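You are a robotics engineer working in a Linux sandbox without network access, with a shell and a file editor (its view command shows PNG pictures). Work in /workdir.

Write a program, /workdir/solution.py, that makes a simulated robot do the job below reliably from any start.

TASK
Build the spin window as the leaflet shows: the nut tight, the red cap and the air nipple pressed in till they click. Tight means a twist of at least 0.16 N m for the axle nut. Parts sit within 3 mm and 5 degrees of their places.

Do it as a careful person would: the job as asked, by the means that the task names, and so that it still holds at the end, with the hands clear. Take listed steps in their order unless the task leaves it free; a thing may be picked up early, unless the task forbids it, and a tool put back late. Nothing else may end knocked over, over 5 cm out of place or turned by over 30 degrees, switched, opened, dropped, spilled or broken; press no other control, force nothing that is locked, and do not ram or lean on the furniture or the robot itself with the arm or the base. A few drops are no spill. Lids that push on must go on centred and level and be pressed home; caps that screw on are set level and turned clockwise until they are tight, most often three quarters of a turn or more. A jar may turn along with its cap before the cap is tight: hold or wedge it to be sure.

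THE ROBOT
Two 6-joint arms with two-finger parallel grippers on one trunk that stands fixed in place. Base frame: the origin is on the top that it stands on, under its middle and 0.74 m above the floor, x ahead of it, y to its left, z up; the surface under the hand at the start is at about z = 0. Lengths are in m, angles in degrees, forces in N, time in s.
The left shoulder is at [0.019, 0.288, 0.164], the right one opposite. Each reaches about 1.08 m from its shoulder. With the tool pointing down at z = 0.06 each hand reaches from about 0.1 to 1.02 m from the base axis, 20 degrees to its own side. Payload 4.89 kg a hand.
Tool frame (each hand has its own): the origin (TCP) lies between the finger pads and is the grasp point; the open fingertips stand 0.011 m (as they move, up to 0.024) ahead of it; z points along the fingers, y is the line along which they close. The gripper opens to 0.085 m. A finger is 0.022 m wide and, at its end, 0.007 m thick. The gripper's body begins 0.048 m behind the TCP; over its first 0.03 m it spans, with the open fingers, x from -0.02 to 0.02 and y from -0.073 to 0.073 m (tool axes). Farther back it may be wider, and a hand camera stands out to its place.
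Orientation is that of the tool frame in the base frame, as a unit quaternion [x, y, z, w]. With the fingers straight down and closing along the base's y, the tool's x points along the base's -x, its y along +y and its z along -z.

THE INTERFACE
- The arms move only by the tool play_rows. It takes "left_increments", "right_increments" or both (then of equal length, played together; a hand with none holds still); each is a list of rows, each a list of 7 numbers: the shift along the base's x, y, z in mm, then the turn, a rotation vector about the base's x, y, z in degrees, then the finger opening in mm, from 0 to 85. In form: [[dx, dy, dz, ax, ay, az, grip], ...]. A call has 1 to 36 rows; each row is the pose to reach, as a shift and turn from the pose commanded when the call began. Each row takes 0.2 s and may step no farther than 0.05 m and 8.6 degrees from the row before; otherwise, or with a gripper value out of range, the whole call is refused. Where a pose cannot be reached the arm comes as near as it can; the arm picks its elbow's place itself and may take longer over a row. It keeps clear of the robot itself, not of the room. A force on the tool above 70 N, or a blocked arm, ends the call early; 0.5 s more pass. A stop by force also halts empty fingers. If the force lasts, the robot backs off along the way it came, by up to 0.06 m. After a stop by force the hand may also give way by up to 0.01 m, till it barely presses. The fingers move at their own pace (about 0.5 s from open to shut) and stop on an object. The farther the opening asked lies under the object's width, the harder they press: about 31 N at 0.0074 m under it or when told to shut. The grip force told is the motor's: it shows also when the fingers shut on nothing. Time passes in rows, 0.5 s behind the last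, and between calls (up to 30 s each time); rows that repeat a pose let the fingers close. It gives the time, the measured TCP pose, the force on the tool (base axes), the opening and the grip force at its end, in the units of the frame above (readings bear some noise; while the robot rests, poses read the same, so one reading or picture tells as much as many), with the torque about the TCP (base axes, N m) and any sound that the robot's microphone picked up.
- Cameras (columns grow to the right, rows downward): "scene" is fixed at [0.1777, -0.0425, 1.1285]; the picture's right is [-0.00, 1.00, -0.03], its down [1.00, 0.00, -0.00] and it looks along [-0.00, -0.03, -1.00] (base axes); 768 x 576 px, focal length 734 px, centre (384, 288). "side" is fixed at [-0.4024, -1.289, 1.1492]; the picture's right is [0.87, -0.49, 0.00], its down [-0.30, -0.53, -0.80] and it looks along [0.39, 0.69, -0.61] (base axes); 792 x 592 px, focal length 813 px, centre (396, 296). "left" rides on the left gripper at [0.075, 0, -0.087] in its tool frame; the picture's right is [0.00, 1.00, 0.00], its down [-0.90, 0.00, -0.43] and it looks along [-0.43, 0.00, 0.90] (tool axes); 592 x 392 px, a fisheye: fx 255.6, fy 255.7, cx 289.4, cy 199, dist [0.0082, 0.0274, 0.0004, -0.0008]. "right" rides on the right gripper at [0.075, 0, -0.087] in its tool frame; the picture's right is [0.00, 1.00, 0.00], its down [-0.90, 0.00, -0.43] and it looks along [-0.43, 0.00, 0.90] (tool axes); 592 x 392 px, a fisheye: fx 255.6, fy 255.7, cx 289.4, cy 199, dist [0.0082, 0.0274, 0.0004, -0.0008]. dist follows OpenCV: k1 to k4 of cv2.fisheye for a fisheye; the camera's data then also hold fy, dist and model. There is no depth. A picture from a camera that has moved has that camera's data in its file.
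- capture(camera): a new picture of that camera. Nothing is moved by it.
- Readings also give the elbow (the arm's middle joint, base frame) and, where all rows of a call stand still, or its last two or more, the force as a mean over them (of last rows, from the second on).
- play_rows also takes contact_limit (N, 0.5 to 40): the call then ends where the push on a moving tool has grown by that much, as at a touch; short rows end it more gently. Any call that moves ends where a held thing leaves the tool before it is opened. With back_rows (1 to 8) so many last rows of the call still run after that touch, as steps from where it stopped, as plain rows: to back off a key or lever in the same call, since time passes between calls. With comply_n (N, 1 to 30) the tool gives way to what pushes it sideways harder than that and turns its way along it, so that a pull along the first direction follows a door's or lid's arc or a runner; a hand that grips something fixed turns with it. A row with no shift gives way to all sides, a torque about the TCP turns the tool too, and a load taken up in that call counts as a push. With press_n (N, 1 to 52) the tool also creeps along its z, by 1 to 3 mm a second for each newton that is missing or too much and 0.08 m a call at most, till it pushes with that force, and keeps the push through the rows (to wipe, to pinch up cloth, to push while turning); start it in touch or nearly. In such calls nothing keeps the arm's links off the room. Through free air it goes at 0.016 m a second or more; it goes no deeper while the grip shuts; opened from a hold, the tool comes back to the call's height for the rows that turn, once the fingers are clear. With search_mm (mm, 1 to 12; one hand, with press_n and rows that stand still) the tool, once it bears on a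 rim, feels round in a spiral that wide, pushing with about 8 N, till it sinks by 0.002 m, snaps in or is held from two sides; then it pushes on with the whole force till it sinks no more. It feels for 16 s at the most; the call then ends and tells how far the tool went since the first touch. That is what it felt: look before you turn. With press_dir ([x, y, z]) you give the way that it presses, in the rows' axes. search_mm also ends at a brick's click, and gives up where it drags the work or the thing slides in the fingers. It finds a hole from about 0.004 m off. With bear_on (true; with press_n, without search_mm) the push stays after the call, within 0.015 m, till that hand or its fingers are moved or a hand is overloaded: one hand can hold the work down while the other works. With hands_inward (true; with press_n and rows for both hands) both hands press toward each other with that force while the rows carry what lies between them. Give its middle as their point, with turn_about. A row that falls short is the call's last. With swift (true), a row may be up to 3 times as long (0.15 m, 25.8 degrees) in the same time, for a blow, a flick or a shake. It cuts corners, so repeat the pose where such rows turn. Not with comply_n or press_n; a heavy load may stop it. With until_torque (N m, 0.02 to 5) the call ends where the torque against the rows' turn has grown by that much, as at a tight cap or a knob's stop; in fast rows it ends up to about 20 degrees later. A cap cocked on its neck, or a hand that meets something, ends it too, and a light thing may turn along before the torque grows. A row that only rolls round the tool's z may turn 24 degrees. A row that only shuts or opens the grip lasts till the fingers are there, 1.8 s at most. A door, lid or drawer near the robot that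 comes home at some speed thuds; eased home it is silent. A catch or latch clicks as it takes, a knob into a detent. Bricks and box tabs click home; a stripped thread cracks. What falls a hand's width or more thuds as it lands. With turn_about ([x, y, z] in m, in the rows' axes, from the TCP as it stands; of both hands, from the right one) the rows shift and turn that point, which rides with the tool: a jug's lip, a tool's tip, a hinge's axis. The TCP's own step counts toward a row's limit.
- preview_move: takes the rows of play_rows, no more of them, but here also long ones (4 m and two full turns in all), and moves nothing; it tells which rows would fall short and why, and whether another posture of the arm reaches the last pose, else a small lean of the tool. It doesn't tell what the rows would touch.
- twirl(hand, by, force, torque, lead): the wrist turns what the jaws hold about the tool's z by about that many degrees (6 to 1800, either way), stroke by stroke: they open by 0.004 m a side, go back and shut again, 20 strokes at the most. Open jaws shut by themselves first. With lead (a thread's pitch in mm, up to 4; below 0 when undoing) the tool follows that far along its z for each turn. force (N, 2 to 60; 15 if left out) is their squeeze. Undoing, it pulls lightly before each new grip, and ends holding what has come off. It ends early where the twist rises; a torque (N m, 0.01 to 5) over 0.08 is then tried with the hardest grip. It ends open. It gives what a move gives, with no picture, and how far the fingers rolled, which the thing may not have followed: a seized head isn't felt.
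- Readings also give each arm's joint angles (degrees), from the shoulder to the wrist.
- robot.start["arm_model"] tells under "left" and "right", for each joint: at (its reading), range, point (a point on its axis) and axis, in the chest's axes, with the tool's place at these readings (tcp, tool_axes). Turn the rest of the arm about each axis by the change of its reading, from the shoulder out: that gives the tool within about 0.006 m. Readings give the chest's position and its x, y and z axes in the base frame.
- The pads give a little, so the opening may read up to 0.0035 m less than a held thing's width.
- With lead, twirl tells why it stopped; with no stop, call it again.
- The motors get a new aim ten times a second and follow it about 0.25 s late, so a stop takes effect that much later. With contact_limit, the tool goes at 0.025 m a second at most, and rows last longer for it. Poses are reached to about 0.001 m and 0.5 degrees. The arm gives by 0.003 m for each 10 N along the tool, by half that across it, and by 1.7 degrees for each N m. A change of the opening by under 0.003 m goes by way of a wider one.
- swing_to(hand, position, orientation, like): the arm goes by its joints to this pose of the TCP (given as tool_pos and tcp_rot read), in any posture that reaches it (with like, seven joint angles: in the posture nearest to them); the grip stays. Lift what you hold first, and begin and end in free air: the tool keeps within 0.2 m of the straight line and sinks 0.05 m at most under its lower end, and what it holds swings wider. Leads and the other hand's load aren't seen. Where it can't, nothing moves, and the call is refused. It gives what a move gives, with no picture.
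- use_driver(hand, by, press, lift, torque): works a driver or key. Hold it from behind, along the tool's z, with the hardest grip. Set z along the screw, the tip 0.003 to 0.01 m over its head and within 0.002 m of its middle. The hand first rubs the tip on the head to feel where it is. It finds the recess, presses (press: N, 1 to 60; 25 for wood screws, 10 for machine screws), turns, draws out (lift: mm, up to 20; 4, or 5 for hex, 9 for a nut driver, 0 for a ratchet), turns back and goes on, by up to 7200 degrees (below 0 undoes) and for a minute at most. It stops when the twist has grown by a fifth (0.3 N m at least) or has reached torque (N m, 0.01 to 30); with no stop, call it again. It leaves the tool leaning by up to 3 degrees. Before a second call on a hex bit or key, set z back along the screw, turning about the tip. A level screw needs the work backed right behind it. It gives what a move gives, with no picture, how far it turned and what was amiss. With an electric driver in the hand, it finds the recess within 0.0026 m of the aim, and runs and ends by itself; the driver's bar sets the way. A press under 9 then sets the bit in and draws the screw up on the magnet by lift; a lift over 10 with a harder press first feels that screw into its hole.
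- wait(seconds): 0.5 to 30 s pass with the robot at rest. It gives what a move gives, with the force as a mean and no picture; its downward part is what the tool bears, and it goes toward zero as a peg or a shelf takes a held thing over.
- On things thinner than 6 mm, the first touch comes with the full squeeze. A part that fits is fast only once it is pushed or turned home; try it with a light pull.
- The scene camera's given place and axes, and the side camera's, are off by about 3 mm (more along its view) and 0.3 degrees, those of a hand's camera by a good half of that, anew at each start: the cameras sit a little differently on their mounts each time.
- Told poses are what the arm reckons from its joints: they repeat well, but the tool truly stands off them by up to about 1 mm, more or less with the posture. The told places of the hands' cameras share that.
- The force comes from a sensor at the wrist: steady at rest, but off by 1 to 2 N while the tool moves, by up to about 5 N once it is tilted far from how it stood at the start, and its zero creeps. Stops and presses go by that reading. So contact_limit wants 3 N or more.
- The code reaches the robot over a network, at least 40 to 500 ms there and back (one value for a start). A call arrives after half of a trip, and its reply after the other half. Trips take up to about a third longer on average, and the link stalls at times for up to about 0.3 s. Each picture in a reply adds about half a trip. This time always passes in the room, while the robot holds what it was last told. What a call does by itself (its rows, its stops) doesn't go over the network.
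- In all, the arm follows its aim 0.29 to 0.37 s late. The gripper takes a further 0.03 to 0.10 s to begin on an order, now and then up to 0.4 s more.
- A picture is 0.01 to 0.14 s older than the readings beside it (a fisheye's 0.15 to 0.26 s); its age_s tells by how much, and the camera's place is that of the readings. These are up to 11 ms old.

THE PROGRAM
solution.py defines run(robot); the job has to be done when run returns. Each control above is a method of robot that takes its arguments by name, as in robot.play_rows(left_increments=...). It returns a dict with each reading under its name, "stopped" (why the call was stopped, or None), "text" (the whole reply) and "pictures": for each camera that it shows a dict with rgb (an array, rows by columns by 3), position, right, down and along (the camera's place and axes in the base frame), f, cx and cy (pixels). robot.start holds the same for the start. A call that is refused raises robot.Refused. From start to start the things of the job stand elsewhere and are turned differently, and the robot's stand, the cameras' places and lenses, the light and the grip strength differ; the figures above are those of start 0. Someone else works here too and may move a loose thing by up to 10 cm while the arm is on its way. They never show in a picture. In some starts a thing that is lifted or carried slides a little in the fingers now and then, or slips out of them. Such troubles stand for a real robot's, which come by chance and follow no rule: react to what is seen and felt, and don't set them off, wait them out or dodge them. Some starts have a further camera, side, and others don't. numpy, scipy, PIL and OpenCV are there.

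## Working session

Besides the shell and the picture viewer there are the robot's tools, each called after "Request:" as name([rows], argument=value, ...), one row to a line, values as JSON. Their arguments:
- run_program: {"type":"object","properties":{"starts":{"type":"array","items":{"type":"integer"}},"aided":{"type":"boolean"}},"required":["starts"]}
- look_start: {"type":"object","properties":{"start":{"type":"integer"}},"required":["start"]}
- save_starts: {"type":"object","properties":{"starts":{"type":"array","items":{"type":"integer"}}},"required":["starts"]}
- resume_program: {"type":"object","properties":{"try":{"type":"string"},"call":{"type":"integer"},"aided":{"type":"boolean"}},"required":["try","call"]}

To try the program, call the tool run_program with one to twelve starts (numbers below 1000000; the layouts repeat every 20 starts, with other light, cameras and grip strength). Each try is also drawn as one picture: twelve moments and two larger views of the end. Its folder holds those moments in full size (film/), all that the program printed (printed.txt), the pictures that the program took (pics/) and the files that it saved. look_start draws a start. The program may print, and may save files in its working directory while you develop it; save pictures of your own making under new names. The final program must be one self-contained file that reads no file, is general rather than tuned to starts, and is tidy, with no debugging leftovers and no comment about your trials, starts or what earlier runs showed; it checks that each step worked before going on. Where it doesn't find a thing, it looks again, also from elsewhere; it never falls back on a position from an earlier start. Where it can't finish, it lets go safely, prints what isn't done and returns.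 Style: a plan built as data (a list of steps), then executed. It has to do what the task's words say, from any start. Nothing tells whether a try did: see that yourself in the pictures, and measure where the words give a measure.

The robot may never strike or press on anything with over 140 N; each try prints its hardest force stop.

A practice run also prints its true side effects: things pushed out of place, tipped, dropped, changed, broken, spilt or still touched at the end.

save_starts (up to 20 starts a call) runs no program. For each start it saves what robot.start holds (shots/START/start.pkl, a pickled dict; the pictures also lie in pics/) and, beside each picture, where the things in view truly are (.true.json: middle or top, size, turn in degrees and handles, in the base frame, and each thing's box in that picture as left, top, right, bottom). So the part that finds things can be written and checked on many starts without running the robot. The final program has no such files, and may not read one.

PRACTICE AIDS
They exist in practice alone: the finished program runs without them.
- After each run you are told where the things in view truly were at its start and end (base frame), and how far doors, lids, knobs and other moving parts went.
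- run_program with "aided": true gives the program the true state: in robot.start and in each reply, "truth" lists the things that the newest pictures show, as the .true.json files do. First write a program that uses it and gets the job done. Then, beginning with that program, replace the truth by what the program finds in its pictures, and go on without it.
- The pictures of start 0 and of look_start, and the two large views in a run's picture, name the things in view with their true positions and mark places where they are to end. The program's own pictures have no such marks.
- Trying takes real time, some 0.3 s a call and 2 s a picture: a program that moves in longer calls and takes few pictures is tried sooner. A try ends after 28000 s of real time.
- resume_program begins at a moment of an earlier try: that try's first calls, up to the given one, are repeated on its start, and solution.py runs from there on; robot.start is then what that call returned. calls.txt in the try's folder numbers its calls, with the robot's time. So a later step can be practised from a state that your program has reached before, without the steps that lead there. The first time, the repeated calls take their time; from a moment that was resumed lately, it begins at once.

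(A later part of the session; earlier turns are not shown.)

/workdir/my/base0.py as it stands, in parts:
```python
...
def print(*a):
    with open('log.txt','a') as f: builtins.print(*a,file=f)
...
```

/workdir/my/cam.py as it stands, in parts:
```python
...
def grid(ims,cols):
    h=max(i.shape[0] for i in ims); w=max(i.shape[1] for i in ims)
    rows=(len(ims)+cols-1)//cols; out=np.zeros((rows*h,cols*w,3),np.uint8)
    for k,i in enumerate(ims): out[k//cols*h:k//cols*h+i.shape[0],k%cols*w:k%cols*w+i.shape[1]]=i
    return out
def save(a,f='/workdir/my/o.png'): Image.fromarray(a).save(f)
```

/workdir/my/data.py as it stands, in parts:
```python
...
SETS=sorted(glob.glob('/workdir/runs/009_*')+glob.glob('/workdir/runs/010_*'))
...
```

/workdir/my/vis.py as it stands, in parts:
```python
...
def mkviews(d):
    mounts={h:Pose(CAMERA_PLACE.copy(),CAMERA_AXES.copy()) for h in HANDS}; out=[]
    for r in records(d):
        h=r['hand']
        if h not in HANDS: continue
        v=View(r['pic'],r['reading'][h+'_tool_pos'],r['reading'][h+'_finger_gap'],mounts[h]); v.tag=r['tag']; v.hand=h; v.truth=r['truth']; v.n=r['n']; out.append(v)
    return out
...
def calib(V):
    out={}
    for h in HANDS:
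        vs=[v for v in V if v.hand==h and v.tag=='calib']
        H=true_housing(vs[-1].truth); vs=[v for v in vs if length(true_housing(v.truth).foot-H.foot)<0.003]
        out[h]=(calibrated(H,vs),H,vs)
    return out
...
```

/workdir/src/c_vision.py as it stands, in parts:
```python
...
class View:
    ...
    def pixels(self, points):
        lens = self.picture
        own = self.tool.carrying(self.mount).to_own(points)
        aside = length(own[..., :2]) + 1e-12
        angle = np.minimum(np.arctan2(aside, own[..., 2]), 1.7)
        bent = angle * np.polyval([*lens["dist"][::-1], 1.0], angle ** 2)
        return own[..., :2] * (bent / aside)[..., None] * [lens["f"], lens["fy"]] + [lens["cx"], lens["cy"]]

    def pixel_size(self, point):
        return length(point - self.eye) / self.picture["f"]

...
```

```bash
cd /workdir && cat src/a_head.py src/b_shapes.py
```

```text
"""Builds the spin window: finds each part with the hand cameras and fits it as the leaflet shows.

Lengths are in metres and angles in degrees, unless a name or a comment says millimetres.
"""
from dataclasses import dataclass, field
from functools import cached_property

import cv2
import numpy as np
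from scipy import ndimage
from scipy.optimize import least_squares
from scipy.spatial.transform import Rotation

MM = 0.001
UP = np.array([0.0, 0.0, 1.0])


class Setback(Exception):
    """An action did not have its effect; the step can be tried again."""


# ---------------------------------------------------------------- geometry

def turn(vector):
    return Rotation.from_rotvec(vector, degrees=True).as_matrix()


def heading(angle):
    angle = np.radians(angle)
    return np.stack([np.cos(angle), np.sin(angle), np.zeros_like(angle)], -1)


def bearing(vector):
    return np.degrees(np.arctan2(vector[1], vector[0]))


def wrap(angle):
    return (angle + 180) % 360 - 180


def length(vector):
    return np.linalg.norm(vector, axis=-1)


def unit(vector):
    return vector / (length(vector)[..., None] + 1e-12)


def swing(source, target):
    """The shortest rotation vector that takes one direction to another."""
    normal = np.cross(source, target)
    return unit(normal) * np.degrees(np.arctan2(length(normal), np.dot(source, target)))


def at_height(point, z):
    return np.array([point[0], point[1], z])


# ---------------------------------------------------------------- the robot's build

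HANDS = ("left", "right")
OTHER = {"left": "right", "right": "left"}
INWARD = {"left": -1, "right": 1}
DOWN = np.diag([-1.0, 1.0, -1.0])
CAMERA_PLACE = np.array([0.075, 0.0, -0.087])
CAMERA_AXES = unit(np.array([[0.0, 1.0, 0.0], [-0.903, 0.0, -0.43], [-0.43, 0.0, 0.903]])).T
WRIST_BEHIND_TOOL = 0.242
WRIST_BESIDE_ARM = 0.127
OPEN = 0.085


def fingertip(gap):
    """How far the fingertips stand ahead of the TCP at this opening."""
    return np.sqrt(0.05715 ** 2 - (gap / 2 - 0.00575) ** 2) - 0.0326


@dataclass
class Pose:
    """A place and three axes (the columns), of a tool or of a part."""
    place: np.ndarray
    axes: np.ndarray

    @staticmethod
    def down(place, yaw):
        return Pose(np.array(place, float), turn(UP * yaw) @ DOWN)

    @staticmethod
    def of(numbers):
        """From place, lean (two numbers) and yaw."""
        return Pose(numbers[:3], turn([*numbers[3:5], 0]) @ turn(UP * numbers[5]) @ DOWN)

    @property
    def lean(self):
        return swing(-UP, self.axes[:, 2])

    @property
    def yaw(self):
        return bearing(-turn(-self.lean) @ self.axes[:, 0])

    def shifted(self, shift):
        return Pose(self.place + shift, self.axes)

    def backed(self, distance):
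        return self.shifted(-distance * self.axes[:, 2])

    def to_base(self, points):
        return self.place + np.asarray(points) @ self.axes.T

    def to_own(self, points):
        return (np.asarray(points) - self.place) @ self.axes

    def carrying(self, other):
        """The pose in the base frame of something given in this frame."""
        return Pose(self.to_base(other.place), self.axes @ other.axes)

    def seeing(self, other):
        """The pose in this frame of something given in the base frame."""
        return Pose(self.to_own(other.place), self.axes.T @ other.axes)


# ---------------------------------------------------------------- the shapes of the parts

def circle(radius, z, spacing, centre=(0.0, 0.0)):
    """Points on a level circle, with their tangents."""
    count = max(12, int(2 * np.pi * radius / spacing))
    angles = (np.arange(count) + 0.5) * 360 / count
    return radius * heading(angles) + [*centre, z], heading(angles + 90)


def line(start, end, spacing):
    """Points on a straight line, with their tangents."""
    count = int(length(end - start) / spacing)
    shares = (np.arange(count)[:, None] + 0.5) / max(count, 1)
    return start + shares * (end - start), np.tile(unit(end - start), (count, 1))


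def joined(pieces):
    return tuple(np.concatenate(column) for column in zip(*pieces))


class Turned:
    """A round part. Its own z runs up its axis from the middle of its foot.

    section: the corners (radius, height) of its cross-section in millimetres; a third entry
    marks a corner that does not show as an edge.
    """

    def __init__(self, name, colour, section):
        self.name, self.colour = name, colour
        self.corners = np.array([corner[:2] for corner in section]) * MM
        self.edges = self.corners[[len(corner) == 2 for corner in section]]
        self.radius, self.height = self.corners.max(0)
        self.middle = UP * self.height / 2
        self.size = np.hypot(self.radius, self.height / 2)
        cells = np.round(self.corners / self.CELL).astype(np.int32)
        solid = np.zeros(cells.max(0)[::-1] + [5, 3], np.uint8)
        self.solid = cv2.erode(cv2.fillPoly(solid, [cells + [0, 2]], 1), np.ones((3, 3))) > 0

    CELL = 0.25 * MM

    def hides(self, points, eye):
        """Which of the points this part hides from the eye (all in its own frame)."""
        ways = unit(eye - points)
        nearest = np.sum((self.middle - points) * ways, -1)
        steps = np.maximum(nearest[:, None] + np.arange(-self.size, self.size, 1.5 * MM), 0.7 * MM)
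        samples = points[:, None] + steps[..., None] * ways[:, None]
        cells = np.stack([samples[..., 2] / self.CELL + 2, length(samples[..., :2]) / self.CELL], -1)
        cells = np.clip(np.round(cells).astype(int), 0, np.array(self.solid.shape) - 1)
        return self.solid[cells[..., 0], cells[..., 1]].any(1)

    def outline(self, eye, spacing):
        """Points and tangents of the edges that the eye can see."""
        pieces = [circle(radius, z, spacing) for radius, z in self.edges]
        for (r0, z0), (r1, z1) in zip(self.corners, self.corners[1:]):
            if z1 > z0:
                share = (r0 + (r1 - r0) * (eye[2] - z0) / (z1 - z0)) / (length(eye[:2]) + 1e-9)
                for side in (-1, 1) if abs(share) < 0.9 else ():
                    out = heading(bearing(eye) + side * np.degrees(np.arccos(share)))
                    slant = length(np.cross(unit(eye), UP))
                    pieces.append(line(r0 * out + z0 * UP, r1 * out + z1 * UP, spacing / slant))
        points, tangents = joined(pieces)
        seen = ~self.hides(points, eye)
        return points[seen], tangents[seen]

    def surface(self, eye):
        """Points spread evenly over the part's picture."""
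        toward = unit(eye - self.middle)
        across = turn(swing(UP, toward))[:, :2]
        steps = np.linspace(-self.size, self.size, 25)
        points = self.middle + np.stack(np.meshgrid(steps, steps), -1).reshape(-1, 2) @ across.T
        return points[self.hides(points + unit(points - eye) * self.size * 2, eye)]

    def lowest(self, axis):
        """The height of the part's lowest point over the middle of its foot."""
        return np.min(self.corners @ [-length(axis[:2]), axis[2]])


SMOOTH = "smooth"
STATOR = Turned("motor stator", "coils", [(12.5, 0), (22.8, 0), (22.6, 14), (15.2, 14), (12.5, 14)])
BEARING = Turned("ball bearing", "seal", [(6.3, 0), (8.6, 0), (12, 0), (14, 0), (14, 8), (12, 8), (8.6, 8), (6.3, 8)])
SPACER = Turned("bearing spacer", "brass", [(6.4, 0), (9, 0), (9, 12), (6.4, 12)])
ROTOR = Turned("rotor", "blue", [(24, 0), (27.5, 0), (27.5, 17), (21, 21), (21, 45.5), (16, 45.5), (16, 52.5, SMOOTH),
                                 (15, 54.5), (11.5, 54.5), (11.5, 43, SMOOTH), (14.5, 43, SMOOTH), (14.5, 17), (24, 15, SMOOTH)])
DISC = Turned("glass disc", "glass", [(16.4, 0), (22, 0), (22, 1, SMOOTH), (53.5, 1), (53.5, 6), (22, 6), (22, 15), (16.4, 15)])
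NUT = Turned("axle nut", "steel", [(4.5, 0), (9, 0), (9, 20), (15, 20), (15, 32), (4.3, 32)])
CAP = Turned("hub cap", "red", [(0, 11, SMOOTH), (15.5, 11, SMOOTH), (15.5, 0), (18, 0), (18, 14.5), (10, 17, SMOOTH), (0, 18, SMOOTH)])
RING = Turned("guard ring", "black", [(59, 0), (67, 0), (67, 24), (54, 24), (54, 10), (59, 10, SMOOTH)])
NIPPLE = Turned("air nipple", "brass", [(0, 0, SMOOTH), (4, 0), (4, 14), (7.4, 14), (7.4, 26), (4.5, 26, SMOOTH), (4.5, 41, SMOOTH),
                                        (4.2, 42), (2.2, 42), (2.2, 30, SMOOTH), (0, 30, SMOOTH)])
CUP = Turned("cup", "white", [(53, 12, SMOOTH), (58, 12, SMOOTH), (58, 52), (53, 52)])


class Housing:
    """The housing. Its origin lies under the axle, and its x runs toward the air port."""
    name, colour = "window housing", "white"
    middle = np.array([0.020, 0.0, 0.012])
    half = np.array([0.095, 0.070, 0.0])
    port = np.array([0.094, 0.0, 0.034])
    size, radius, height = 0.118, 0.07, 0.072
    SIGNS = np.array([[1, 1, 0], [-1, 1, 0], [-1, -1, 0], [1, -1, 0]])

    def hides(self, points, eye):
        return CUP.hides(points, eye)

    def outline(self, eye, spacing):
        pieces = [circle(radius, z, 2 * spacing) for radius, z in CUP.edges]
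        pieces.append(circle(0.0042, self.port[2], spacing / 2, self.port[:2]))
        for hole in self.middle + self.SIGNS * [0.084, 0.058, 0]:
            pieces.append(circle(0.004, hole[2], spacing / 2, hole[:2]))
        corners = self.middle + self.SIGNS * self.half
        for start, end in zip(corners, np.roll(corners, -1, 0)):
            facing = np.cross(end - start, UP) @ (eye - start) > 0
            drop = UP * self.middle[2] * facing
            pieces.append(line(start - drop, end - drop, 4 * spacing))
        points, tangents = joined(pieces)
        seen = ~self.hides(points, eye)
        return points[seen], tangents[seen]

    def surface(self, eye):
        steps = np.linspace(-0.9, 0.9, 15)
        return self.middle + np.stack(np.meshgrid(steps, steps, 0), -1).reshape(-1, 3) * self.half


HOUSING = Housing()


@dataclass
class Thing:
    """A shape at a pose; match tells how well the pictures bore that out."""
    shape: object
    pose: Pose
    match: float = 0.0

    @staticmethod
    def resting(shape, middle, axis, ground):
        """The part with its middle over this point and its lowest point on the ground."""
        foot = at_height(middle - axis * shape.height / 2, ground - shape.lowest(axis))
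        return Thing(shape, Pose(foot, turn(swing(UP, unit(axis + [1e-6, 0, 0])))))

    @property
    def foot(self):
        return self.pose.place

    @property
    def axis(self):
        return self.pose.axes[:, 2]

    @property
    def middle(self):
        return self.pose.to_base(self.shape.middle)

    @property
    def tilt(self):
        return np.degrees(np.arccos(np.clip(self.axis[2], -1, 1)))

    @property
    def bottom(self):
        return self.foot[2] + self.shape.lowest(self.axis)

    @property
    def top(self):
        return self.foot[2] - self.shape.lowest(-self.axis)

    def moved(self, shift, vector=(0, 0, 0)):
        """Shifted, and turned about its middle."""
        axes = turn(vector) @ self.pose.axes
        return Thing(self.shape, Pose(self.middle + shift - axes @ self.shape.middle, axes))

    def hides(self, points, eye):
        return self.shape.hides(self.pose.to_own(points), self.pose.to_own(eye))
```

```bash
cd /workdir && cat src/c_vision.py src/d_motion.py
```

```text
# ---------------------------------------------------------------- pictures

def ramp(values, low, high):
    return np.clip((values - low) / (high - low), 0, 1)


def gripper_boxes(gap):
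    """The fingers, their links and the gripper's body: (low corner, high corner) in tool axes."""
    tip, pad = fingertip(gap), gap / 2
    halves = [(0.011, pad, pad + 0.0075, tip - 0.038, tip),
              (0.011, pad, pad + 0.015, tip - 0.038, tip - 0.006),
              (0.014, pad, pad + 0.030, tip - 0.058, tip - 0.036),
              (0.019, pad / 2, pad / 2 + 0.052, -0.078, tip - 0.052),
              (0.020, 0.0, 0.073, -0.078, -0.048)]
    return [(np.array([-x, min(side * y0, side * y1), z0]), np.array([x, max(side * y0, side * y1), z1]))
            for x, y0, y1, z0, z1 in halves for side in (-1, 1)]


class View:
    """A picture of a hand camera, with the tool's pose. The mount is the camera's in the tool."""

    def __init__(self, picture, tool_place, gap, mount):
        told = np.array([picture["right"], picture["down"], picture["along"]]).T
        self.tool = Pose(np.array(tool_place), Rotation.from_matrix(told @ CAMERA_AXES.T).as_matrix())
        self.picture, self.mount = picture, mount
        self.rgb = cv2.GaussianBlur(picture["rgb"].astype(np.float32), (0, 0), 0.7)
        self.clear = self.clear_part(gap)

    @property
    def eye(self):
        return self.tool.to_base(self.mount.place)

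    def pixels(self, points):
        lens = self.picture
        own = self.tool.carrying(self.mount).to_own(points)
        aside = length(own[..., :2]) + 1e-12
        angle = np.minimum(np.arctan2(aside, own[..., 2]), 1.7)
        bent = angle * np.polyval([*lens["dist"][::-1], 1.0], angle ** 2)
        return own[..., :2] * (bent / aside)[..., None] * [lens["f"], lens["fy"]] + [lens["cx"], lens["cy"]]

    def pixel_size(self, point):
        return length(point - self.eye) / self.picture["f"]

    def clear_part(self, gap):
        """Where the picture shows the room: inside the lens's circle and beside the gripper."""
        lens = self.picture
        clear = np.zeros(self.rgb.shape[:2], np.uint8)
        cv2.circle(clear, (int(lens["cx"]), int(lens["cy"])), int(1.16 * lens["f"]), 1, -1)
        shares = np.stack(np.meshgrid(*[np.linspace(0, 1, 3)] * 3), -1).reshape(-1, 3)
        for low, high in gripper_boxes(gap):
            pixels = self.pixels(self.tool.to_base(low + shares * (high - low)))
            cv2.fillConvexPoly(clear, cv2.convexHull(np.round(pixels).astype(np.int32)), 0)
        return cv2.erode(clear, np.ones((7, 7)), borderValue=0).astype(np.float32)

    @staticmethod
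    def sample(image, pixels):
        """The image at these pixels (rows of them, or one row); zero outside."""
        if pixels.size == 0:
            return np.zeros(pixels.shape[:-1] + image.shape[2:])
        grid = pixels.reshape(-1, *pixels.shape[-2:]).astype(np.float32)
        return cv2.remap(image, grid, None, cv2.INTER_LINEAR).reshape(pixels.shape[:-1] + image.shape[2:])

    def shows(self, points):
        return self.sample(self.clear, self.pixels(np.atleast_2d(points))) > 0.99

    @cached_property
    def grain(self):
        """The direction of the edge at each pixel, as cosine and sine of twice its angle."""
        across, down = (cv2.Sobel(self.rgb, cv2.CV_32F, *order, scale=1 / 8) for order in ((1, 0), (0, 1)))
        xx, yy, xy = (across * across).sum(2), (down * down).sum(2), (across * down).sum(2)
        faint = (3 + 0.03 * self.rgb.max(2)) ** 2
        return np.stack([xx - yy, 2 * xy], -1) / (xx + yy + faint)[..., None]

    @cached_property
    def tones(self):
        """Redness, blueness and brightness of each pixel."""
        red, green, blue = np.moveaxis(np.log(self.rgb + 6), -1, 0)
        return red - green, blue - green, self.rgb.max(2)

    def outline(self, thing, screens=()):
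        """The visible edge points of a thing: places, pixels, normals and pixels per metre."""
        spacing = max(2 * self.pixel_size(thing.middle), min(thing.shape.radius, 0.04) / 15)
        points, tangents = thing.shape.outline(thing.pose.to_own(self.eye), spacing)
        points, tangents = thing.pose.to_base(points), tangents @ thing.pose.axes.T
        seen = self.shows(points)
        for screen in screens:
            seen[seen] = ~screen.hides(points[seen], self.eye)
        points, tangents = points[seen], tangents[seen]
        pixels = self.pixels(points)
        slopes = (self.pixels(points[:, None] + 1e-4 * np.eye(3)) - pixels[:, None]) / 1e-4
        normals = unit(np.einsum("nk,nkp->np", tangents, slopes))[:, ::-1] * [1, -1]
        return Outline(points, pixels, normals, slopes, seen.mean())

    def agreement(self, outline, shifts=np.zeros((1, 3))):
        """For each shift of the thing: how well the picture's edges run along its outline."""
        x, y = outline.normals.T
        grain = self.sample(self.grain, outline.pixels + np.einsum("sk,nkp->snp", shifts, outline.slopes))
        return grain[..., 0] * (x * x - y * y) + grain[..., 1] * 2 * x * y

    def edge_offsets(self, outline, reach):
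        """How many pixels off each outline point the picture's edge lies, and how sure that is."""
        offsets = np.arange(-reach - 1, reach + 1.1, 0.5)
        pixels = outline.pixels[:, None] + offsets[:, None] * outline.normals[:, None]
        colours = self.sample(self.rgb, pixels)
        steepness = length(colours[:, 2:] - colours[:, :-2])
        before, here, after = steepness[:, :-2], steepness[:, 1:-1], steepness[:, 2:]
        x, y = outline.normals.T[..., None]
        grain = self.sample(self.grain, pixels[:, 2:-2])
        sure = ramp(grain[..., 0] * (x * x - y * y) + grain[..., 1] * 2 * x * y, 0.15, 0.8)
        sure = sure * (here >= before) * (here > after)
        offsets = offsets[2:-2] + 0.25 * (after - before) / np.maximum(2 * here - before - after, 1e-6)
        best = np.argmax(sure * here ** 0.5 * np.exp(-(offsets / reach) ** 2), 1)
        return offsets[np.arange(len(best)), best], sure[np.arange(len(best)), best]


@dataclass
class Outline:
    points: np.ndarray
    pixels: np.ndarray
    normals: np.ndarray
    slopes: np.ndarray
    share: float

    def levers(self, centre, axes):
        """How far each edge moves (pixels) for a millimetre along and a degree about each axis."""
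        pushes = np.einsum("nkp,np->nk", self.slopes, self.normals)
        return np.c_[pushes @ axes * MM, np.radians(np.cross(self.points - centre, pushes) @ axes)]


# ---------------------------------------------------------------- fitting shapes to pictures

def robust_step(levers, offsets, sure, play, gone):
    """The move that best explains the offsets, given its expected play and the way gone so far."""
    stiffness = 1 / np.square(play)
    step = np.zeros(len(play))
    for width in (3.0, 1.5, 1.0, 0.7):
        weights = sure / (1 + ((offsets - levers @ step) / width) ** 2) ** 2
        weighted = levers.T * weights
        step = np.linalg.solve(weighted @ levers + np.diag(stiffness), weighted @ offsets - stiffness * gone)
    return step


def fitted(thing, views, play, screens=(), axes=np.eye(3)):
    """The thing moved onto the edges in the views. play: in mm along and degrees about the axes."""
    gone = np.zeros(6)
    for reach in (3, 3, 2, 1.5, 1.5):
        outlines = [(view, view.outline(thing, screens)) for view in views]
        found = [(outline.levers(thing.middle, axes), *view.edge_offsets(outline, reach))
                 for view, outline in outlines]
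        step = robust_step(*joined(found), play, gone)
        gone += step
        thing = thing.moved(axes @ step[:3] * MM, axes @ step[3:])
    agreements = np.hstack([view.agreement(view.outline(thing, screens)) for view in views])
    thing.match = agreements.sum() / (agreements.size + 5)
    return thing


def slid(thing, views, reach, screens=(), ways=np.eye(3)[:2]):
    """The thing slid along two ways to where the views agree with it best."""
    step = 1.5 * min(view.pixel_size(thing.middle) for view in views)
    steps = np.arange(-round(reach / step), round(reach / step) + 1) * step
    shifts = np.stack(np.meshgrid(steps, steps), -1).reshape(-1, 2) @ ways
    agreements = np.hstack([view.agreement(view.outline(thing, screens), shifts) for view in views])
    matches = agreements.sum(1) / (agreements.shape[1] + 5)
    thing = thing.moved(shifts[matches.argmax()])
    thing.match = matches.max()
    return thing


ON_BENCH = (20, 20, 0.01, 0.01, 0.01, 20)


def calibrated(housing, views):
    """Corrects the camera's mount from views of the housing from several sides; gives the housing."""
    mount, gone = views[0].mount, np.zeros(12)
    for reach in (5, 4, 3, 2, 1.5, 1.5):
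        outlines = [(view, view.outline(housing)) for view in views]
        found = [(np.c_[outline.levers(housing.middle, np.eye(3)), -outline.levers(view.eye, view.tool.axes)],
                  *view.edge_offsets(outline, reach)) for view, outline in outlines]
        step = robust_step(*joined(found), (*ON_BENCH, 2, 2, 2, 0.3, 0.3, 0.3), gone)
        gone += step
        housing = housing.moved(step[:3] * MM, step[3:6])
        mount.place, mount.axes = mount.place + step[6:9] * MM, turn(step[9:]) @ mount.axes
    return fitted(housing, views, ON_BENCH)


# ---------------------------------------------------------------- moving the arms

class Arms:
    """Moves the two arms and keeps their newest readings."""

    def __init__(self, robot):
        self.robot = robot
        self.reading = robot.wait(seconds=0.5)
        self.sounds = []
        chest = np.array(self.reading["chest position"])
        model = robot.start["arm_model"]
        self.base = {hand: at_height(chest + model[hand]["point"][0], 0) for hand in HANDS}
        self.opening = {hand: min(self.gap(hand), OPEN) for hand in HANDS}

    def pose(self, hand):
        axes = Rotation.from_quat(self.reading[f"{hand}_tcp_rot"]).as_matrix()
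        return Pose(np.array(self.reading[f"{hand}_tool_pos"]), axes)

    def gap(self, hand):
        return self.reading[f"{hand}_finger_gap"]

    def force(self, hand):
        return np.array(self.reading[f"{hand}_force"])

    def twist(self, hand):
        return self.reading[f"{hand}_wrist_torque"][2]

    def wrist_offset(self, hand, pose):
        return at_height(pose.backed(WRIST_BEHIND_TOOL).place, 0) - self.base[hand]

    def pan(self, hand, pose):
        """The direction in which the arm points when the tool has this pose."""
        offset = self.wrist_offset(hand, pose)
        aside = np.degrees(np.arcsin(min(1.0, WRIST_BESIDE_ARM / length(offset))))
        return wrap(bearing(offset) - INWARD[hand] * aside)

    def roll(self, hand, pose):
        """How far the last joint is turned from its middle at this pose."""
        return wrap(pose.yaw - self.pan(hand, pose))

    def numbers(self, hand, pose):
        """Place, lean and a yaw that follows the joints, so that poses can be blended."""
        return np.r_[pose.place, pose.lean[:2], self.pan(hand, pose) + self.roll(hand, pose)]

    def in_range(self, hand, pose):
        """A quick test of reach; the robot's own preview has the last word."""
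        radius = length(self.wrist_offset(hand, pose))
        height = pose.backed(WRIST_BEHIND_TOOL).place[2] - WRIST_BEHIND_TOOL
        nearest = np.interp(height, [-0.05, 0.02, 0.06], [0.32, 0.26, 0.225])
        farthest = np.interp(height, [0.03, 0.15, 0.3], [0.905, 0.88, 0.81])
        return nearest < radius < farthest and abs(self.roll(hand, pose)) < 160

    def rows(self, hand, poses, step):
        """Rows that lead through the poses, easing in and out."""
        start = self.pose(hand)
        keys = np.array([self.numbers(hand, pose) for pose in [start, *poses]])
        legs = np.diff(keys, axis=0)
        effort = np.maximum(length(legs[:, :3]) / step, (length(legs[:, 3:5]) + abs(legs[:, 5])) / 8)
        effort = np.r_[0, np.cumsum(effort + 1e-9)]
        paces = np.ones(int(np.ceil(effort[-1])))
        if len(paces) > 1:
            paces = np.r_[0.5, paces[1:], 0.5]
        rows, before = [], np.zeros(3)
        for share in np.cumsum(paces) / paces.sum():
            pose = Pose.of(np.array([np.interp(share * effort[-1], effort, key) for key in keys.T]))
            vector = Rotation.from_matrix(pose.axes @ start.axes.T).as_rotvec(degrees=True)
            before = min(vector, vector - 360 * unit(vector), key=lambda way: length(way - before))
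            rows.append(self.row(hand, pose.place - start.place, before))
        return rows

    def row(self, hand, shift=(0, 0, 0), vector=(0, 0, 0)):
        return [float(value) for value in (*np.divide(shift, MM), *vector, self.opening[hand] / MM)]

    def note(self, reply):
        self.reading = reply
        self.sounds += [line for line in reply["text"].splitlines() if line.startswith("heard")]
        return reply

    def play(self, hand, rows, **options):
        """Plays rows; gives the reason if the call was stopped."""
        return self.note(self.robot.play_rows(**{f"{hand}_increments": rows}, **options))["stopped"]

    def rest(self, seconds=0.5):
        self.note(self.robot.wait(seconds=seconds))

    def grip(self, hand, opening):
        self.opening[hand] = float(np.clip(opening, 0, OPEN))
        self.play(hand, [self.row(hand)] * 2)

    def follow(self, hand, poses, step=0.045, **options):
        """Moves through the poses, in as many calls as it takes; gives the reason of a stop."""
        rows = np.array(self.rows(hand, poses, step))
        while len(rows):
            now, rows = rows[:36], rows[36:]
            stopped = self.play(hand, now.tolist(), **options)
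            if stopped:
                return stopped
            for row in rows:
                row[:3] -= now[-1, :3]
                row[3:6] = Rotation.from_matrix(turn(row[3:6]) @ turn(-now[-1, 3:6])).as_rotvec(degrees=True)
        return None

    def move(self, hand, *poses, step=0.045):
        """Moves through free air, and checks that the tool got there."""
        stopped = self.follow(hand, poses, step)
        if stopped or length(self.pose(hand).place - poses[-1].place) > 0.006:
            raise Setback(f"the {hand} arm did not arrive ({stopped or 'out of reach'})")

    def feel(self, hand, pose, force=4.0, step=0.004):
        """Moves slowly to the pose; tells whether something was touched on the way."""
        return bool(self.follow(hand, [pose], step, contact_limit=force))

    def route(self, hand, start, goal, height):
        """Up to the height, across (round the arm's own foot and the camera pole), and down."""
        ends = [pose.shifted(UP * max(0.0, height - pose.place[2])) for pose in (start, goal)]
        across = np.linspace(*(self.numbers(hand, pose) for pose in ends), 9)[1:-1]
        nearest = min(0.27, *(length(self.wrist_offset(hand, pose)) + 0.01 for pose in ends))
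        poses = []
        for pose in map(Pose.of, across):
            offset = self.wrist_offset(hand, pose)
            pose = pose.shifted(unit(offset) * max(0.0, nearest - length(offset)))
            if length(goal.place[:2] - start.place[:2]) > 0.1:
                pose.place[0] = max(pose.place[0], 0.13 - abs(pose.place[1]))
            poses.append(pose)
        return [ends[0], *poses, ends[1], goal]

    def travel(self, hand, goal, height, step=0.045):
        self.move(hand, *self.route(hand, self.pose(hand), goal, height), step=step)

    def can_follow(self, hand, poses):
        """Asks the robot whether the arm gets through these poses without meeting itself."""
        rows = self.rows(hand, poses, 0.03)
        picks = np.unique(np.linspace(0, len(rows) - 1, 36).round().astype(int))
        try:
            reply = self.robot.preview_move(**{f"{hand}_increments": [rows[k] for k in picks]})
        except self.robot.Refused:
            return False
        return "fall short" not in reply["text"]

    def circling(self, hand, angle, radius=0.36):
        """A pose on the circle round the arm's foot; the angle counts away from the other arm."""
        place = self.base[hand] + radius * heading(-INWARD[hand] * angle) + 0.27 * UP
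        return Pose.down(place, INWARD[hand] * (20 - angle))

    def is_parked(self, hand):
        return abs(self.pan(hand, self.pose(hand))) > 100

    def park(self, hand):
        """Swings the arm round to the back, which leaves the whole bench to the other one."""
        if not self.is_parked(hand):
            arc = [self.circling(hand, angle) for angle in range(0, 121, 20)]
            way = self.route(hand, self.pose(hand), arc[0], 0.16)
            self.move(hand, *way, *arc[1:], self.circling(hand, 148, 0.52))

    def unpark(self, hand):
        if self.is_parked(hand):
            self.move(hand, *(self.circling(hand, angle) for angle in range(120, -1, -20)))

    def take_turn(self, hand):
        self.park(OTHER[hand])
        self.unpark(hand)
```

```bash
cd /workdir && cat src/dev_rec.py src/dev_collect.py my/cam.py my/truth.py my/data.py my/vis.py my/t1.py; nproc; free -g
```

```text
# ---- dev: recording proxy
import pickle, time, builtins, traceback
_T0 = time.time()
def log(*a):
    with open('log.txt', 'a') as f: builtins.print(*a, file=f)
class Rec:
    def __init__(s, robot):
        s._r = robot; s.Refused = robot.Refused; s.start = dict(robot.start); s.n = 0
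        if 'arm_model' not in s.start:
            s.start['arm_model'] = {'left': {'point': [[0.06, 0.42, 0]]}, 'right': {'point': [[0.06, -0.42, 0]]}}
        s.last = None; s.hs = []; s.tag = ''; s.truth = None
    def __getattr__(s, name):
        def call(**kw):
            s.n += 1
            try: r = getattr(s._r, name)(**kw)
            except s.Refused as e:
                log(f'  #{s.n} {name} REFUSED {e}'); raise
            if name == 'capture':
                h = kw['camera']; c = r['pictures'][h]; s.truth = r.get('truth')
                d = {k: v for k, v in c.items() if k != 'rgb'}
                d['png'] = cv2.imencode('.png', c['rgb'])[1]
                with open('views.pkl', 'ab') as f: pickle.dump(dict(n=s.n, hand=h, pic=d, reading=s.last, tag=s.tag, truth=r.get('truth')), f)
                log(f'  #{s.n} capture {h} {s.tag}')
            elif name == 'preview_move':
                log(f'  #{s.n} preview', r['text'][:60], r['text'].partition('(')[2][:70])
            else:
                s.last = {k: v for k, v in r.items() if k.startswith(('left_', 'right_'))}
                hs = [h for h in HANDS if h + '_increments' in kw or kw.get('hand') == h] or s.hs
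                s.hs = hs
                extra = [l.split('; the commanded')[0].replace('the force on the tool changed by as much as was asked', 'touch') for l in r['text'].split('\n') if not l.startswith(('clock', 'left_', 'right_', 'chest', 'left joints', 'right joints'))]
                opts = {k: v for k, v in kw.items() if not k.endswith('increments') and k != 'seconds'}
                for h in hs:
                    rows = kw.get(h + '_increments')
                    log(f"  #{s.n} t={r['clock']} {name[:4]} {h[0]}", f'{len(rows)}x{np.round(rows[-1], 1).tolist()}' if rows else '', opts or '', '->', (np.array(r[h + '_tool_pos']) * 1000).round(1).tolist(),
                        'F', r[h + '_force'], 'Tz', r[h + '_wrist_torque'][2], 'g', round(r[h + '_finger_gap'] * 1000, 1), r[h + '_finger_force'], *extra)
            return r
        return call

SURVEY = {"right": [(0.35, -0.50), (0.30, -0.32), (0.38, -0.12), (0.28, 0.05), (0.18, -0.16)],
          "left": [(0.33, 0.42), (0.36, 0.26), (0.38, 0.08), (0.18, 0.0), (0.18, 0.18)]}
def run(robot):
    robot = Rec(robot); arms = Arms(robot); T = {}
    def snap(h, tag):
        arms.rest(); robot.tag = tag; r = robot.capture(camera=h)
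        for t in r['truth']:
            if t['name'] != 'ball bearing' or t['name'] not in T: T[t['name']] = t
    for h in HANDS:
        p = arms.pose(h); arms.move(h, Pose(at_height(p.place, max(0.3, p.place[2])), p.axes), Pose.down([0.38, -INWARD[h] * 0.45, 0.28], 0))
    for h in HANDS:
        if h == 'right': arms.park('left')
        for x, y in SURVEY[h]:
            arms.travel(h, Pose.down([x, y, 0.21], 90 * INWARD[h]), 0.2); snap(h, 'survey')
        t = T['window housing']; ax = np.array(t['centre'])
        for yaw in (90, 0, -70):
            arms.travel(h, Pose.down(at_height(ax + 0.02 * heading(yaw * INWARD[h]), 0.14), yaw * INWARD[h]), 0.14); snap(h, 'calib')
    for h in ('right', 'left'):
        arms.take_turn(h); arms.grip(h, 0.055)
        for name in ['motor stator', 'ball bearing', 'bearing spacer', 'rotor', 'air nipple', 'hub cap', 'axle nut', 'glass disc', 'guard ring']:
            t = T[name]; c = np.array(t['centre']); top = t['foot_top_z'][1]
            near = 'left' if c[1] > 0 else 'right'
            hh = near if arms.in_range(near, Pose.down(at_height(c, 0.03), 0)) else OTHER[near]
            if hh != h: continue
            for yaw in np.array([45, 90, 0, 135, -45, 180]) * INWARD[h]:
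                a = Pose.down(at_height(c + 0.055 * heading(yaw), 0.11), yaw); b = Pose.down(at_height(c, top + 0.04), yaw)
                way = arms.route(h, arms.pose(h), a, 0.12)
                if a.place[0] < max(0.40, c[0] + 0.01) and arms.in_range(h, a) and arms.in_range(h, b) and arms.can_follow(h, way + [b]):
                    try:
                        arms.move(h, *way); snap(h, 'a ' + name); arms.move(h, Pose.down(at_height(c, 0.11), yaw), b); snap(h, 'b ' + name)
                    except Setback as e: log('SETBACK', e)
                    break
            else: log('NOWAY', name)
    log('real', time.time() - _T0)
import json,glob,numpy as np,cv2
from PIL import Image
def load(f):
    f=f.replace('.png','')
    d=json.load(open(f+'.json'))
    d={k:(np.array(v) if isinstance(v,list) else v) for k,v in d.items()}
    d['rgb']=np.array(Image.open(f+'.png').convert('RGB'))
    return d
def project(c,P):
    q=(np.asarray(P,float)-c['position'])@np.array([c['right'],c['down'],c['along']]).T
    if 'dist' in c and c.get('model')=='fisheye':
        r=np.hypot(q[...,0],q[...,1])+1e-12; th=np.arctan2(r,q[...,2]); k=c['dist']; t2=th*th
        td=th*(1+t2*(k[0]+t2*(k[1]+t2*(k[2]+t2*k[3]))))
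        return np.stack([c['cx']+c['f']*td*q[...,0]/r,c['cy']+c['fy']*td*q[...,1]/r],-1)
    return np.stack([c['cx']+c['f']*q[...,0]/q[...,2],c['cy']+c['f']*q[...,1]/q[...,2]],-1)
def plane(c,o,u,v,w,h,res):
    a,b=np.meshgrid((np.arange(w)-w/2)*res,(np.arange(h)-h/2)*res)
    P=np.array(o)+a[...,None]*np.array(u)+b[...,None]*np.array(v)
    m=project(c,P).astype(np.float32)
    return cv2.remap(c['rgb'],m[...,0],m[...,1],cv2.INTER_CUBIC)
def zoom(c,P,half,n=400,up=(0,0,1)):
    """virtual pinhole view centred on P, +-half metres at P"""
    P=np.array(P,float); a=P-c['position']; a/=np.linalg.norm(a)
    r=np.cross(a,up)
    if np.linalg.norm(r)<0.05: r=c['right']-a*(a@c['right'])
    r/=np.linalg.norm(r); d=np.cross(a,r)
    return plane(c,P,r,d,n,n,2*half/n)
def grid(ims,cols):
    h=max(i.shape[0] for i in ims); w=max(i.shape[1] for i in ims)
    rows=(len(ims)+cols-1)//cols; out=np.zeros((rows*h,cols*w,3),np.uint8)
    for k,i in enumerate(ims): out[k//cols*h:k//cols*h+i.shape[0],k%cols*w:k%cols*w+i.shape[1]]=i
    return out
def save(a,f='/workdir/my/o.png'): Image.fromarray(a).save(f)
import json,glob,pickle
def truth(s):
    out={}
    for f in sorted(glob.glob(f'/workdir/shots/{s}/pics/*.true.json')):
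        for t in json.load(open(f))['things']:
            out[(t['name'],tuple(t['centre']))]=t
    return list(out.values())
if __name__=='__main__':
    names=['window housing','motor stator','ball bearing','bearing spacer','rotor','glass disc','guard ring','axle nut','hub cap','air nipple','leaflet']
    for n in names:
        print(n)
        print('  '+' | '.join(f"{s}:"+','.join(f"{int(t['centre'][0]*1000)} {int(t['centre'][1]*1000)} z{int(t['foot_top_z'][0]*1000)}"+(f" y{t['yaw']:.0f}" if n in('window housing','leaflet') else '')+(f" T{t['tilt']}" if t['tilt'] else '') for t in truth(s) if t['name']==n) for s in range(20)))
        print('  sizes',set(tuple(t['size']) for s in range(20) for t in truth(s) if t['name']==n))
    print(set(t['name'] for s in range(20) for t in truth(s)))
import pickle,glob,cv2,numpy as np,re
def records(d):
    out=[]
    with open(d+'/views.pkl','rb') as f:
        while 1:
            try: v=pickle.load(f)
            except (EOFError,pickle.UnpicklingError): break
            v['pic']['rgb']=cv2.imdecode(v['pic'].pop('png'),1); out.append(v)
    return out
SETS=sorted(glob.glob('/workdir/runs/009_*')+glob.glob('/workdir/runs/010_*'))
def start_of(d): return int(re.search(r'start(\d+)',d).group(1))
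import sys,os; sys.path.insert(0,'/workdir/my')
os.environ['OMP_NUM_THREADS']='1'; os.environ['OPENBLAS_NUM_THREADS']='1'
import glob,time,pickle
for f in sorted(glob.glob('/workdir/src/[a-h]_*.py')): exec(compile(open(f).read(),f,'exec'))
from data import *
from cam import grid,save
from truth import truth
np.set_printoptions(precision=2,suppress=True,linewidth=200)
SH={s.name:s for s in (STATOR,BEARING,SPACER,ROTOR,DISC,NUT,CAP,RING,NIPPLE)}
def mkviews(d):
    mounts={h:Pose(CAMERA_PLACE.copy(),CAMERA_AXES.copy()) for h in HANDS}; out=[]
    for r in records(d):
        h=r['hand']
        if h not in HANDS: continue
        v=View(r['pic'],r['reading'][h+'_tool_pos'],r['reading'][h+'_finger_gap'],mounts[h]); v.tag=r['tag']; v.hand=h; v.truth=r['truth']; v.n=r['n']; out.append(v)
    return out
def true_housing(ts):
    t=[t for t in ts if t['name']=='window housing'][0]; R=turn(UP*t['yaw'])
    return Thing(HOUSING,Pose(at_height(np.array(t['centre'])-R@HOUSING.middle,0),R))
def calib(V):
    out={}
    for h in HANDS:
        vs=[v for v in V if v.hand==h and v.tag=='calib']
        H=true_housing(vs[-1].truth); vs=[v for v in vs if length(true_housing(v.truth).foot-H.foot)<0.003]
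        out[h]=(calibrated(H,vs),H,vs)
    return out
def draw(v,things,n=260,half=None,screens=(),centre=None):
    t=things[0]; m=t.middle if centre is None else centre
    c=v.pixels(m); half=half or t.shape.size*1.25/v.pixel_size(m); k=n/2/half
    im=cv2.warpAffine(v.picture['rgb'],np.array([[k,0,n/2-k*c[0]],[0,k,n/2-k*c[1]]]),(n,n),flags=cv2.INTER_CUBIC)
    for t,col in zip(things,[(0,255,0),(255,0,255),(0,255,255)]*9):
        for p in (v.outline(t,screens).pixels-c)*k+n/2: cv2.circle(im,(int(round(p[0])),int(round(p[1]))),1 if n>300 else 0,col,-1)
    return im
from vis import *
for d in SETS:
    V=mkviews(d); t=time.time(); C=calib(V)
    for h in HANDS:
        H,T,vs=C[h]; m=vs[0].mount
        print(start_of(d),h[0],'%.2f'%H.match,(H.foot-T.foot)[:2]*1000,'mount',(m.place-CAMERA_PLACE)*1000,Rotation.from_matrix(m.axes@CAMERA_AXES.T).as_rotvec(degrees=True),'single',np.ravel([(fitted(H,[v],ON_BENCH).foot-H.foot)[:2]*1000 for v in vs]))
print(time.time()-t)
v=V[-1]
save(grid([draw(vs[0],[H],700),(v.picture['rgb']*(0.5+0.5*v.clear[...,None])+(1-v.clear[...,None])*[0,60,0]).astype(np.uint8)],2))
2
               total        used        free      shared  buff/cache   available
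Mem:               3           0           3           0           0           3
Swap:              0           0           0
```

```bash
cd /workdir && cat > my/t2.py <<'E'
from vis import *
d=SETS[2]
V=mkviews(d)
print(d,[(v.hand[0],v.tag) for v in V])
import json
for t in V[-1].truth: print(json.dumps(t)[:420])
save(grid([v.picture['rgb'] for v in V if v.tag=='survey'][:9],3))
E
cd my && python t2.py
```

```text
/workdir/runs/010_start20 [('l', 'survey'), ('l', 'survey'), ('l', 'survey'), ('l', 'survey'), ('l', 'survey'), ('l', 'calib'), ('l', 'calib'), ('l', 'calib'), ('r', 'survey'), ('r', 'survey'), ('r', 'survey'), ('r', 'survey'), ('r', 'survey'), ('r', 'calib'), ('r', 'calib'), ('r', 'calib'), ('r', 'a rotor'), ('r', 'b rotor'), ('r', 'a air nipple'), ('r', 'b air nipple'), ('r', 'a hub cap'), ('r', 'b hub cap'), ('r', 'a axle nut'), ('r', 'b axle nut'), ('r', 'a glass disc'), ('r', 'b glass disc'), ('l', 'a motor stator'), ('l', 'b motor stator'), ('l', 'a ball bearing'), ('l', 'b ball bearing'), ('l', 'a bearing spacer'), ('l', 'b bearing spacer')]
{"name": "window housing", "centre": [0.272, -0.034, 0.036], "size": [0.19, 0.14, 0.072], "yaw": -167.0, "tilt": 0, "foot_top_z": [0.0, 0.072]}
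{"name": "motor stator", "centre": [0.089, 0.082, 0.007], "size": [0.046, 0.046, 0.014], "yaw": -155.0, "tilt": 0, "foot_top_z": [0.0, 0.014]}
{"name": "ball bearing", "centre": [0.185, 0.125, 0.018], "size": [0.028, 0.028, 0.008], "yaw": -90.0, "tilt": 0, "foot_top_z": [0.014, 0.022]}
{"name": "bearing spacer", "centre": [0.255, 0.125, 0.02], "size": [0.018, 0.018, 0.012], "yaw": -90.0, "tilt": 0, "foot_top_z": [0.014, 0.026]}
{"name": "ball bearing", "centre": [0.185, 0.188, 0.018], "size": [0.028, 0.028, 0.008], "yaw": -90.0, "tilt": 0, "foot_top_z": [0.014, 0.022]}
{"name": "rotor", "centre": [0.295, 0.363, 0.027], "size": [0.055, 0.055, 0.054], "yaw": 38.0, "tilt": 0, "foot_top_z": [0.0, 0.055]}
{"name": "glass disc", "centre": [0.319, -0.247, 0.022], "size": [0.107, 0.107, 0.015], "yaw": -93.0, "tilt": 0, "foot_top_z": [0.014, 0.029]}
{"name": "guard ring", "centre": [0.242, -0.45, 0.02], "size": [0.134, 0.134, 0.024], "yaw": -124.0, "tilt": 0, "foot_top_z": [0.008, 0.032]}
{"name": "axle nut", "centre": [0.183, -0.2, 0.024], "size": [0.03, 0.03, 0.032], "yaw": 44.0, "tilt": 0, "foot_top_z": [0.008, 0.04]}
{"name": "hub cap", "centre": [0.056, -0.16, 0.009], "size": [0.036, 0.036, 0.018], "yaw": -66.0, "tilt": 0, "foot_top_z": [0.0, 0.018]}
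{"name": "air nipple", "centre": [0.062, -0.061, 0.021], "size": [0.016, 0.014, 0.042], "yaw": -80.0, "tilt": 0, "foot_top_z": [0.0, 0.042]}
{"name": "motor board", "centre": [0.255, 0.185, 0.011], "size": [0.2, 0.24, 0.022], "yaw": -90.0, "tilt": 0, "foot_top_z": [0.0, 0.022]}
{"name": "grey t-shirt", "centre": [0.514, 0.352, 0.054], "corners": [[0.435, 0.417, 0.06], [0.411, 0.262, 0.026], [0.606, 0.254, 0.003], [0.61, 0.395, 0.016]], "top_z": 0.155, "own_corners": [[0.485, 0.264, 0.002], [0.503, 0.312, 0.001], [0.576, 0.249, 0.017], [0.557, 0.279, 0.005]], "lies_open": 0.1, "neck": [0.519, 0.381, 0.098]}
{"name": "leaflet", "centre": [0.557, -0.079, 0.133], "size": [0.42, 0.193, 0.265], "yaw": -86.0, "tilt": 0, "foot_top_z": [0.0, 0.265]}
```

View /workdir/my/o.png

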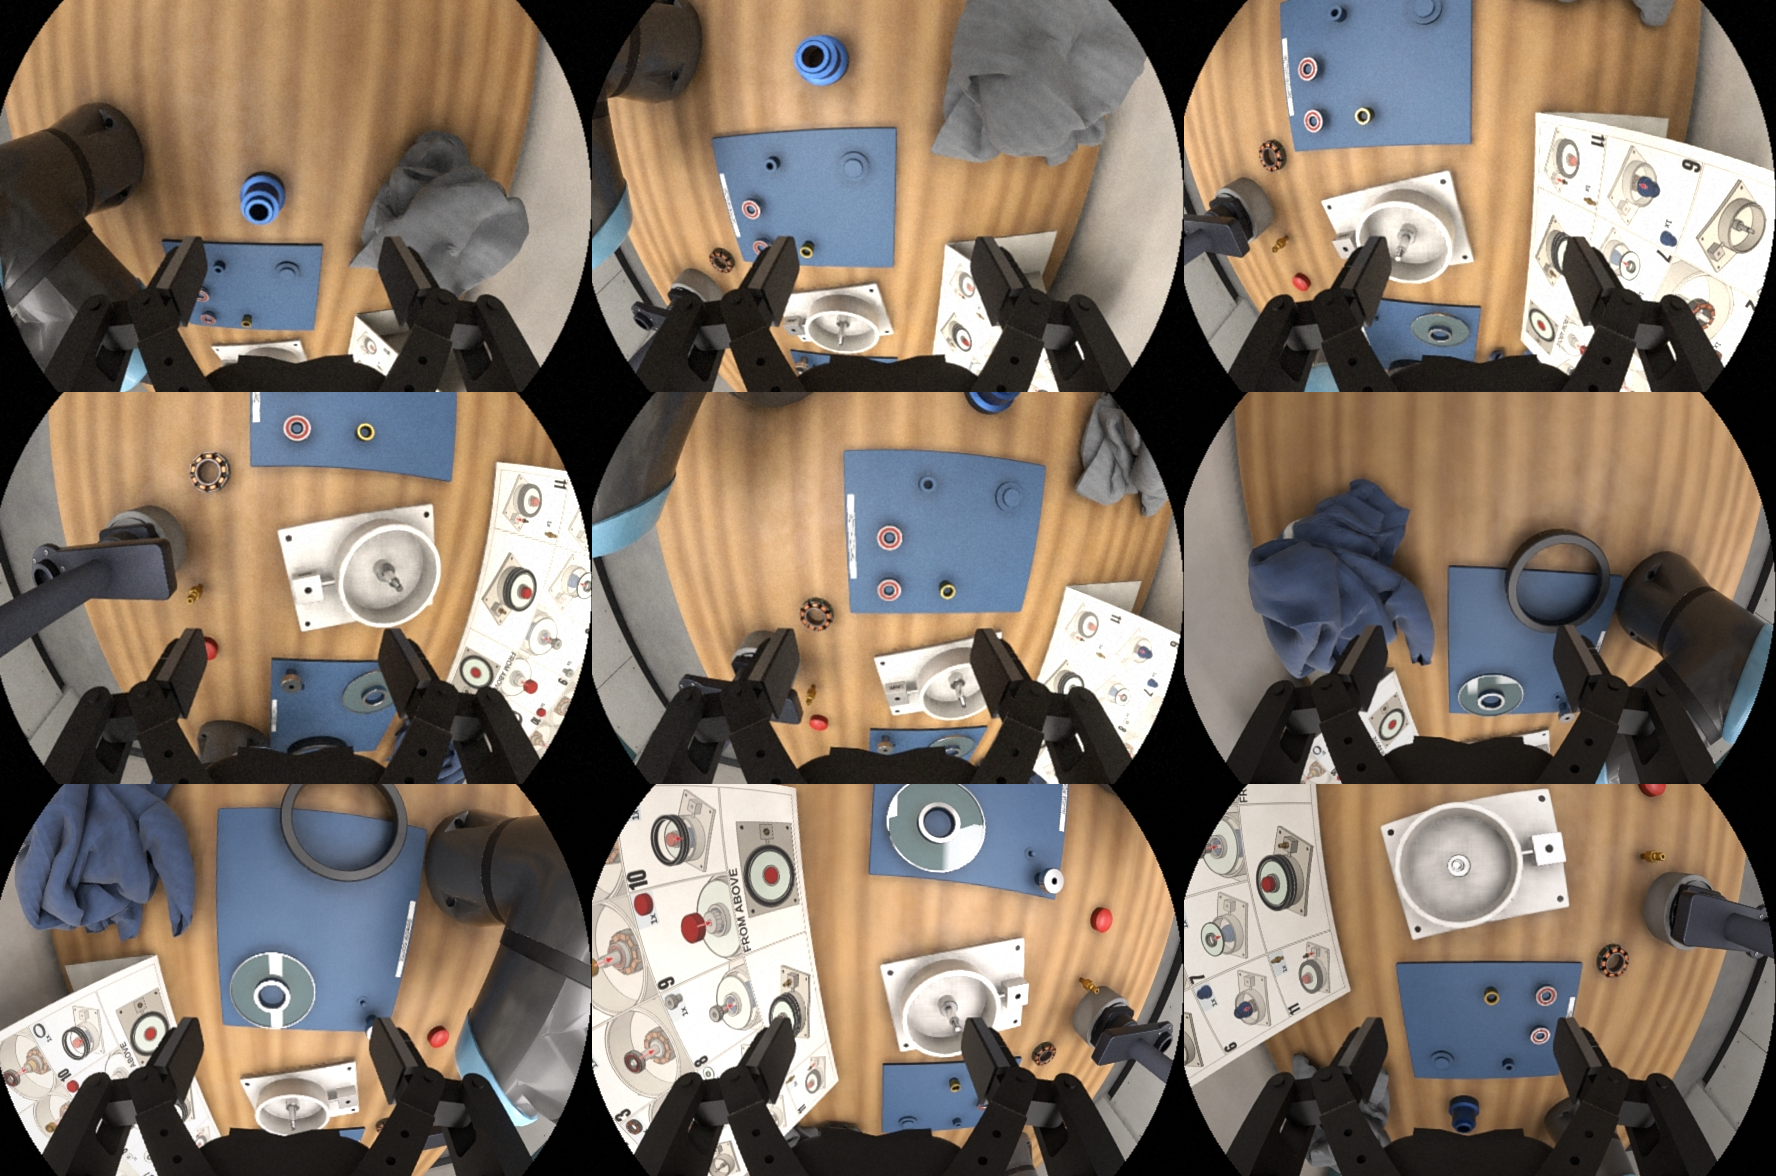

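```bash
cd /workdir && cat > my/t3.py <<'E'
from vis import *
d=SETS[3]
V=mkviews(d); C=calib(V)
H,T,vs=C['right']
ims=[]
for v in vs:
    c=v.pixels(H.middle); half=H.shape.size*1.1/v.pixel_size(H.middle); n=640; k=n/2/half
    ims.append(cv2.warpAffine(v.picture['rgb'],np.array([[k,0,n/2-k*c[0]],[0,k,n/2-k*c[1]]]),(n,n),flags=cv2.INTER_CUBIC))
save(grid(ims,3))
E
cd my && python t3.py
```

```text
(no output)
```

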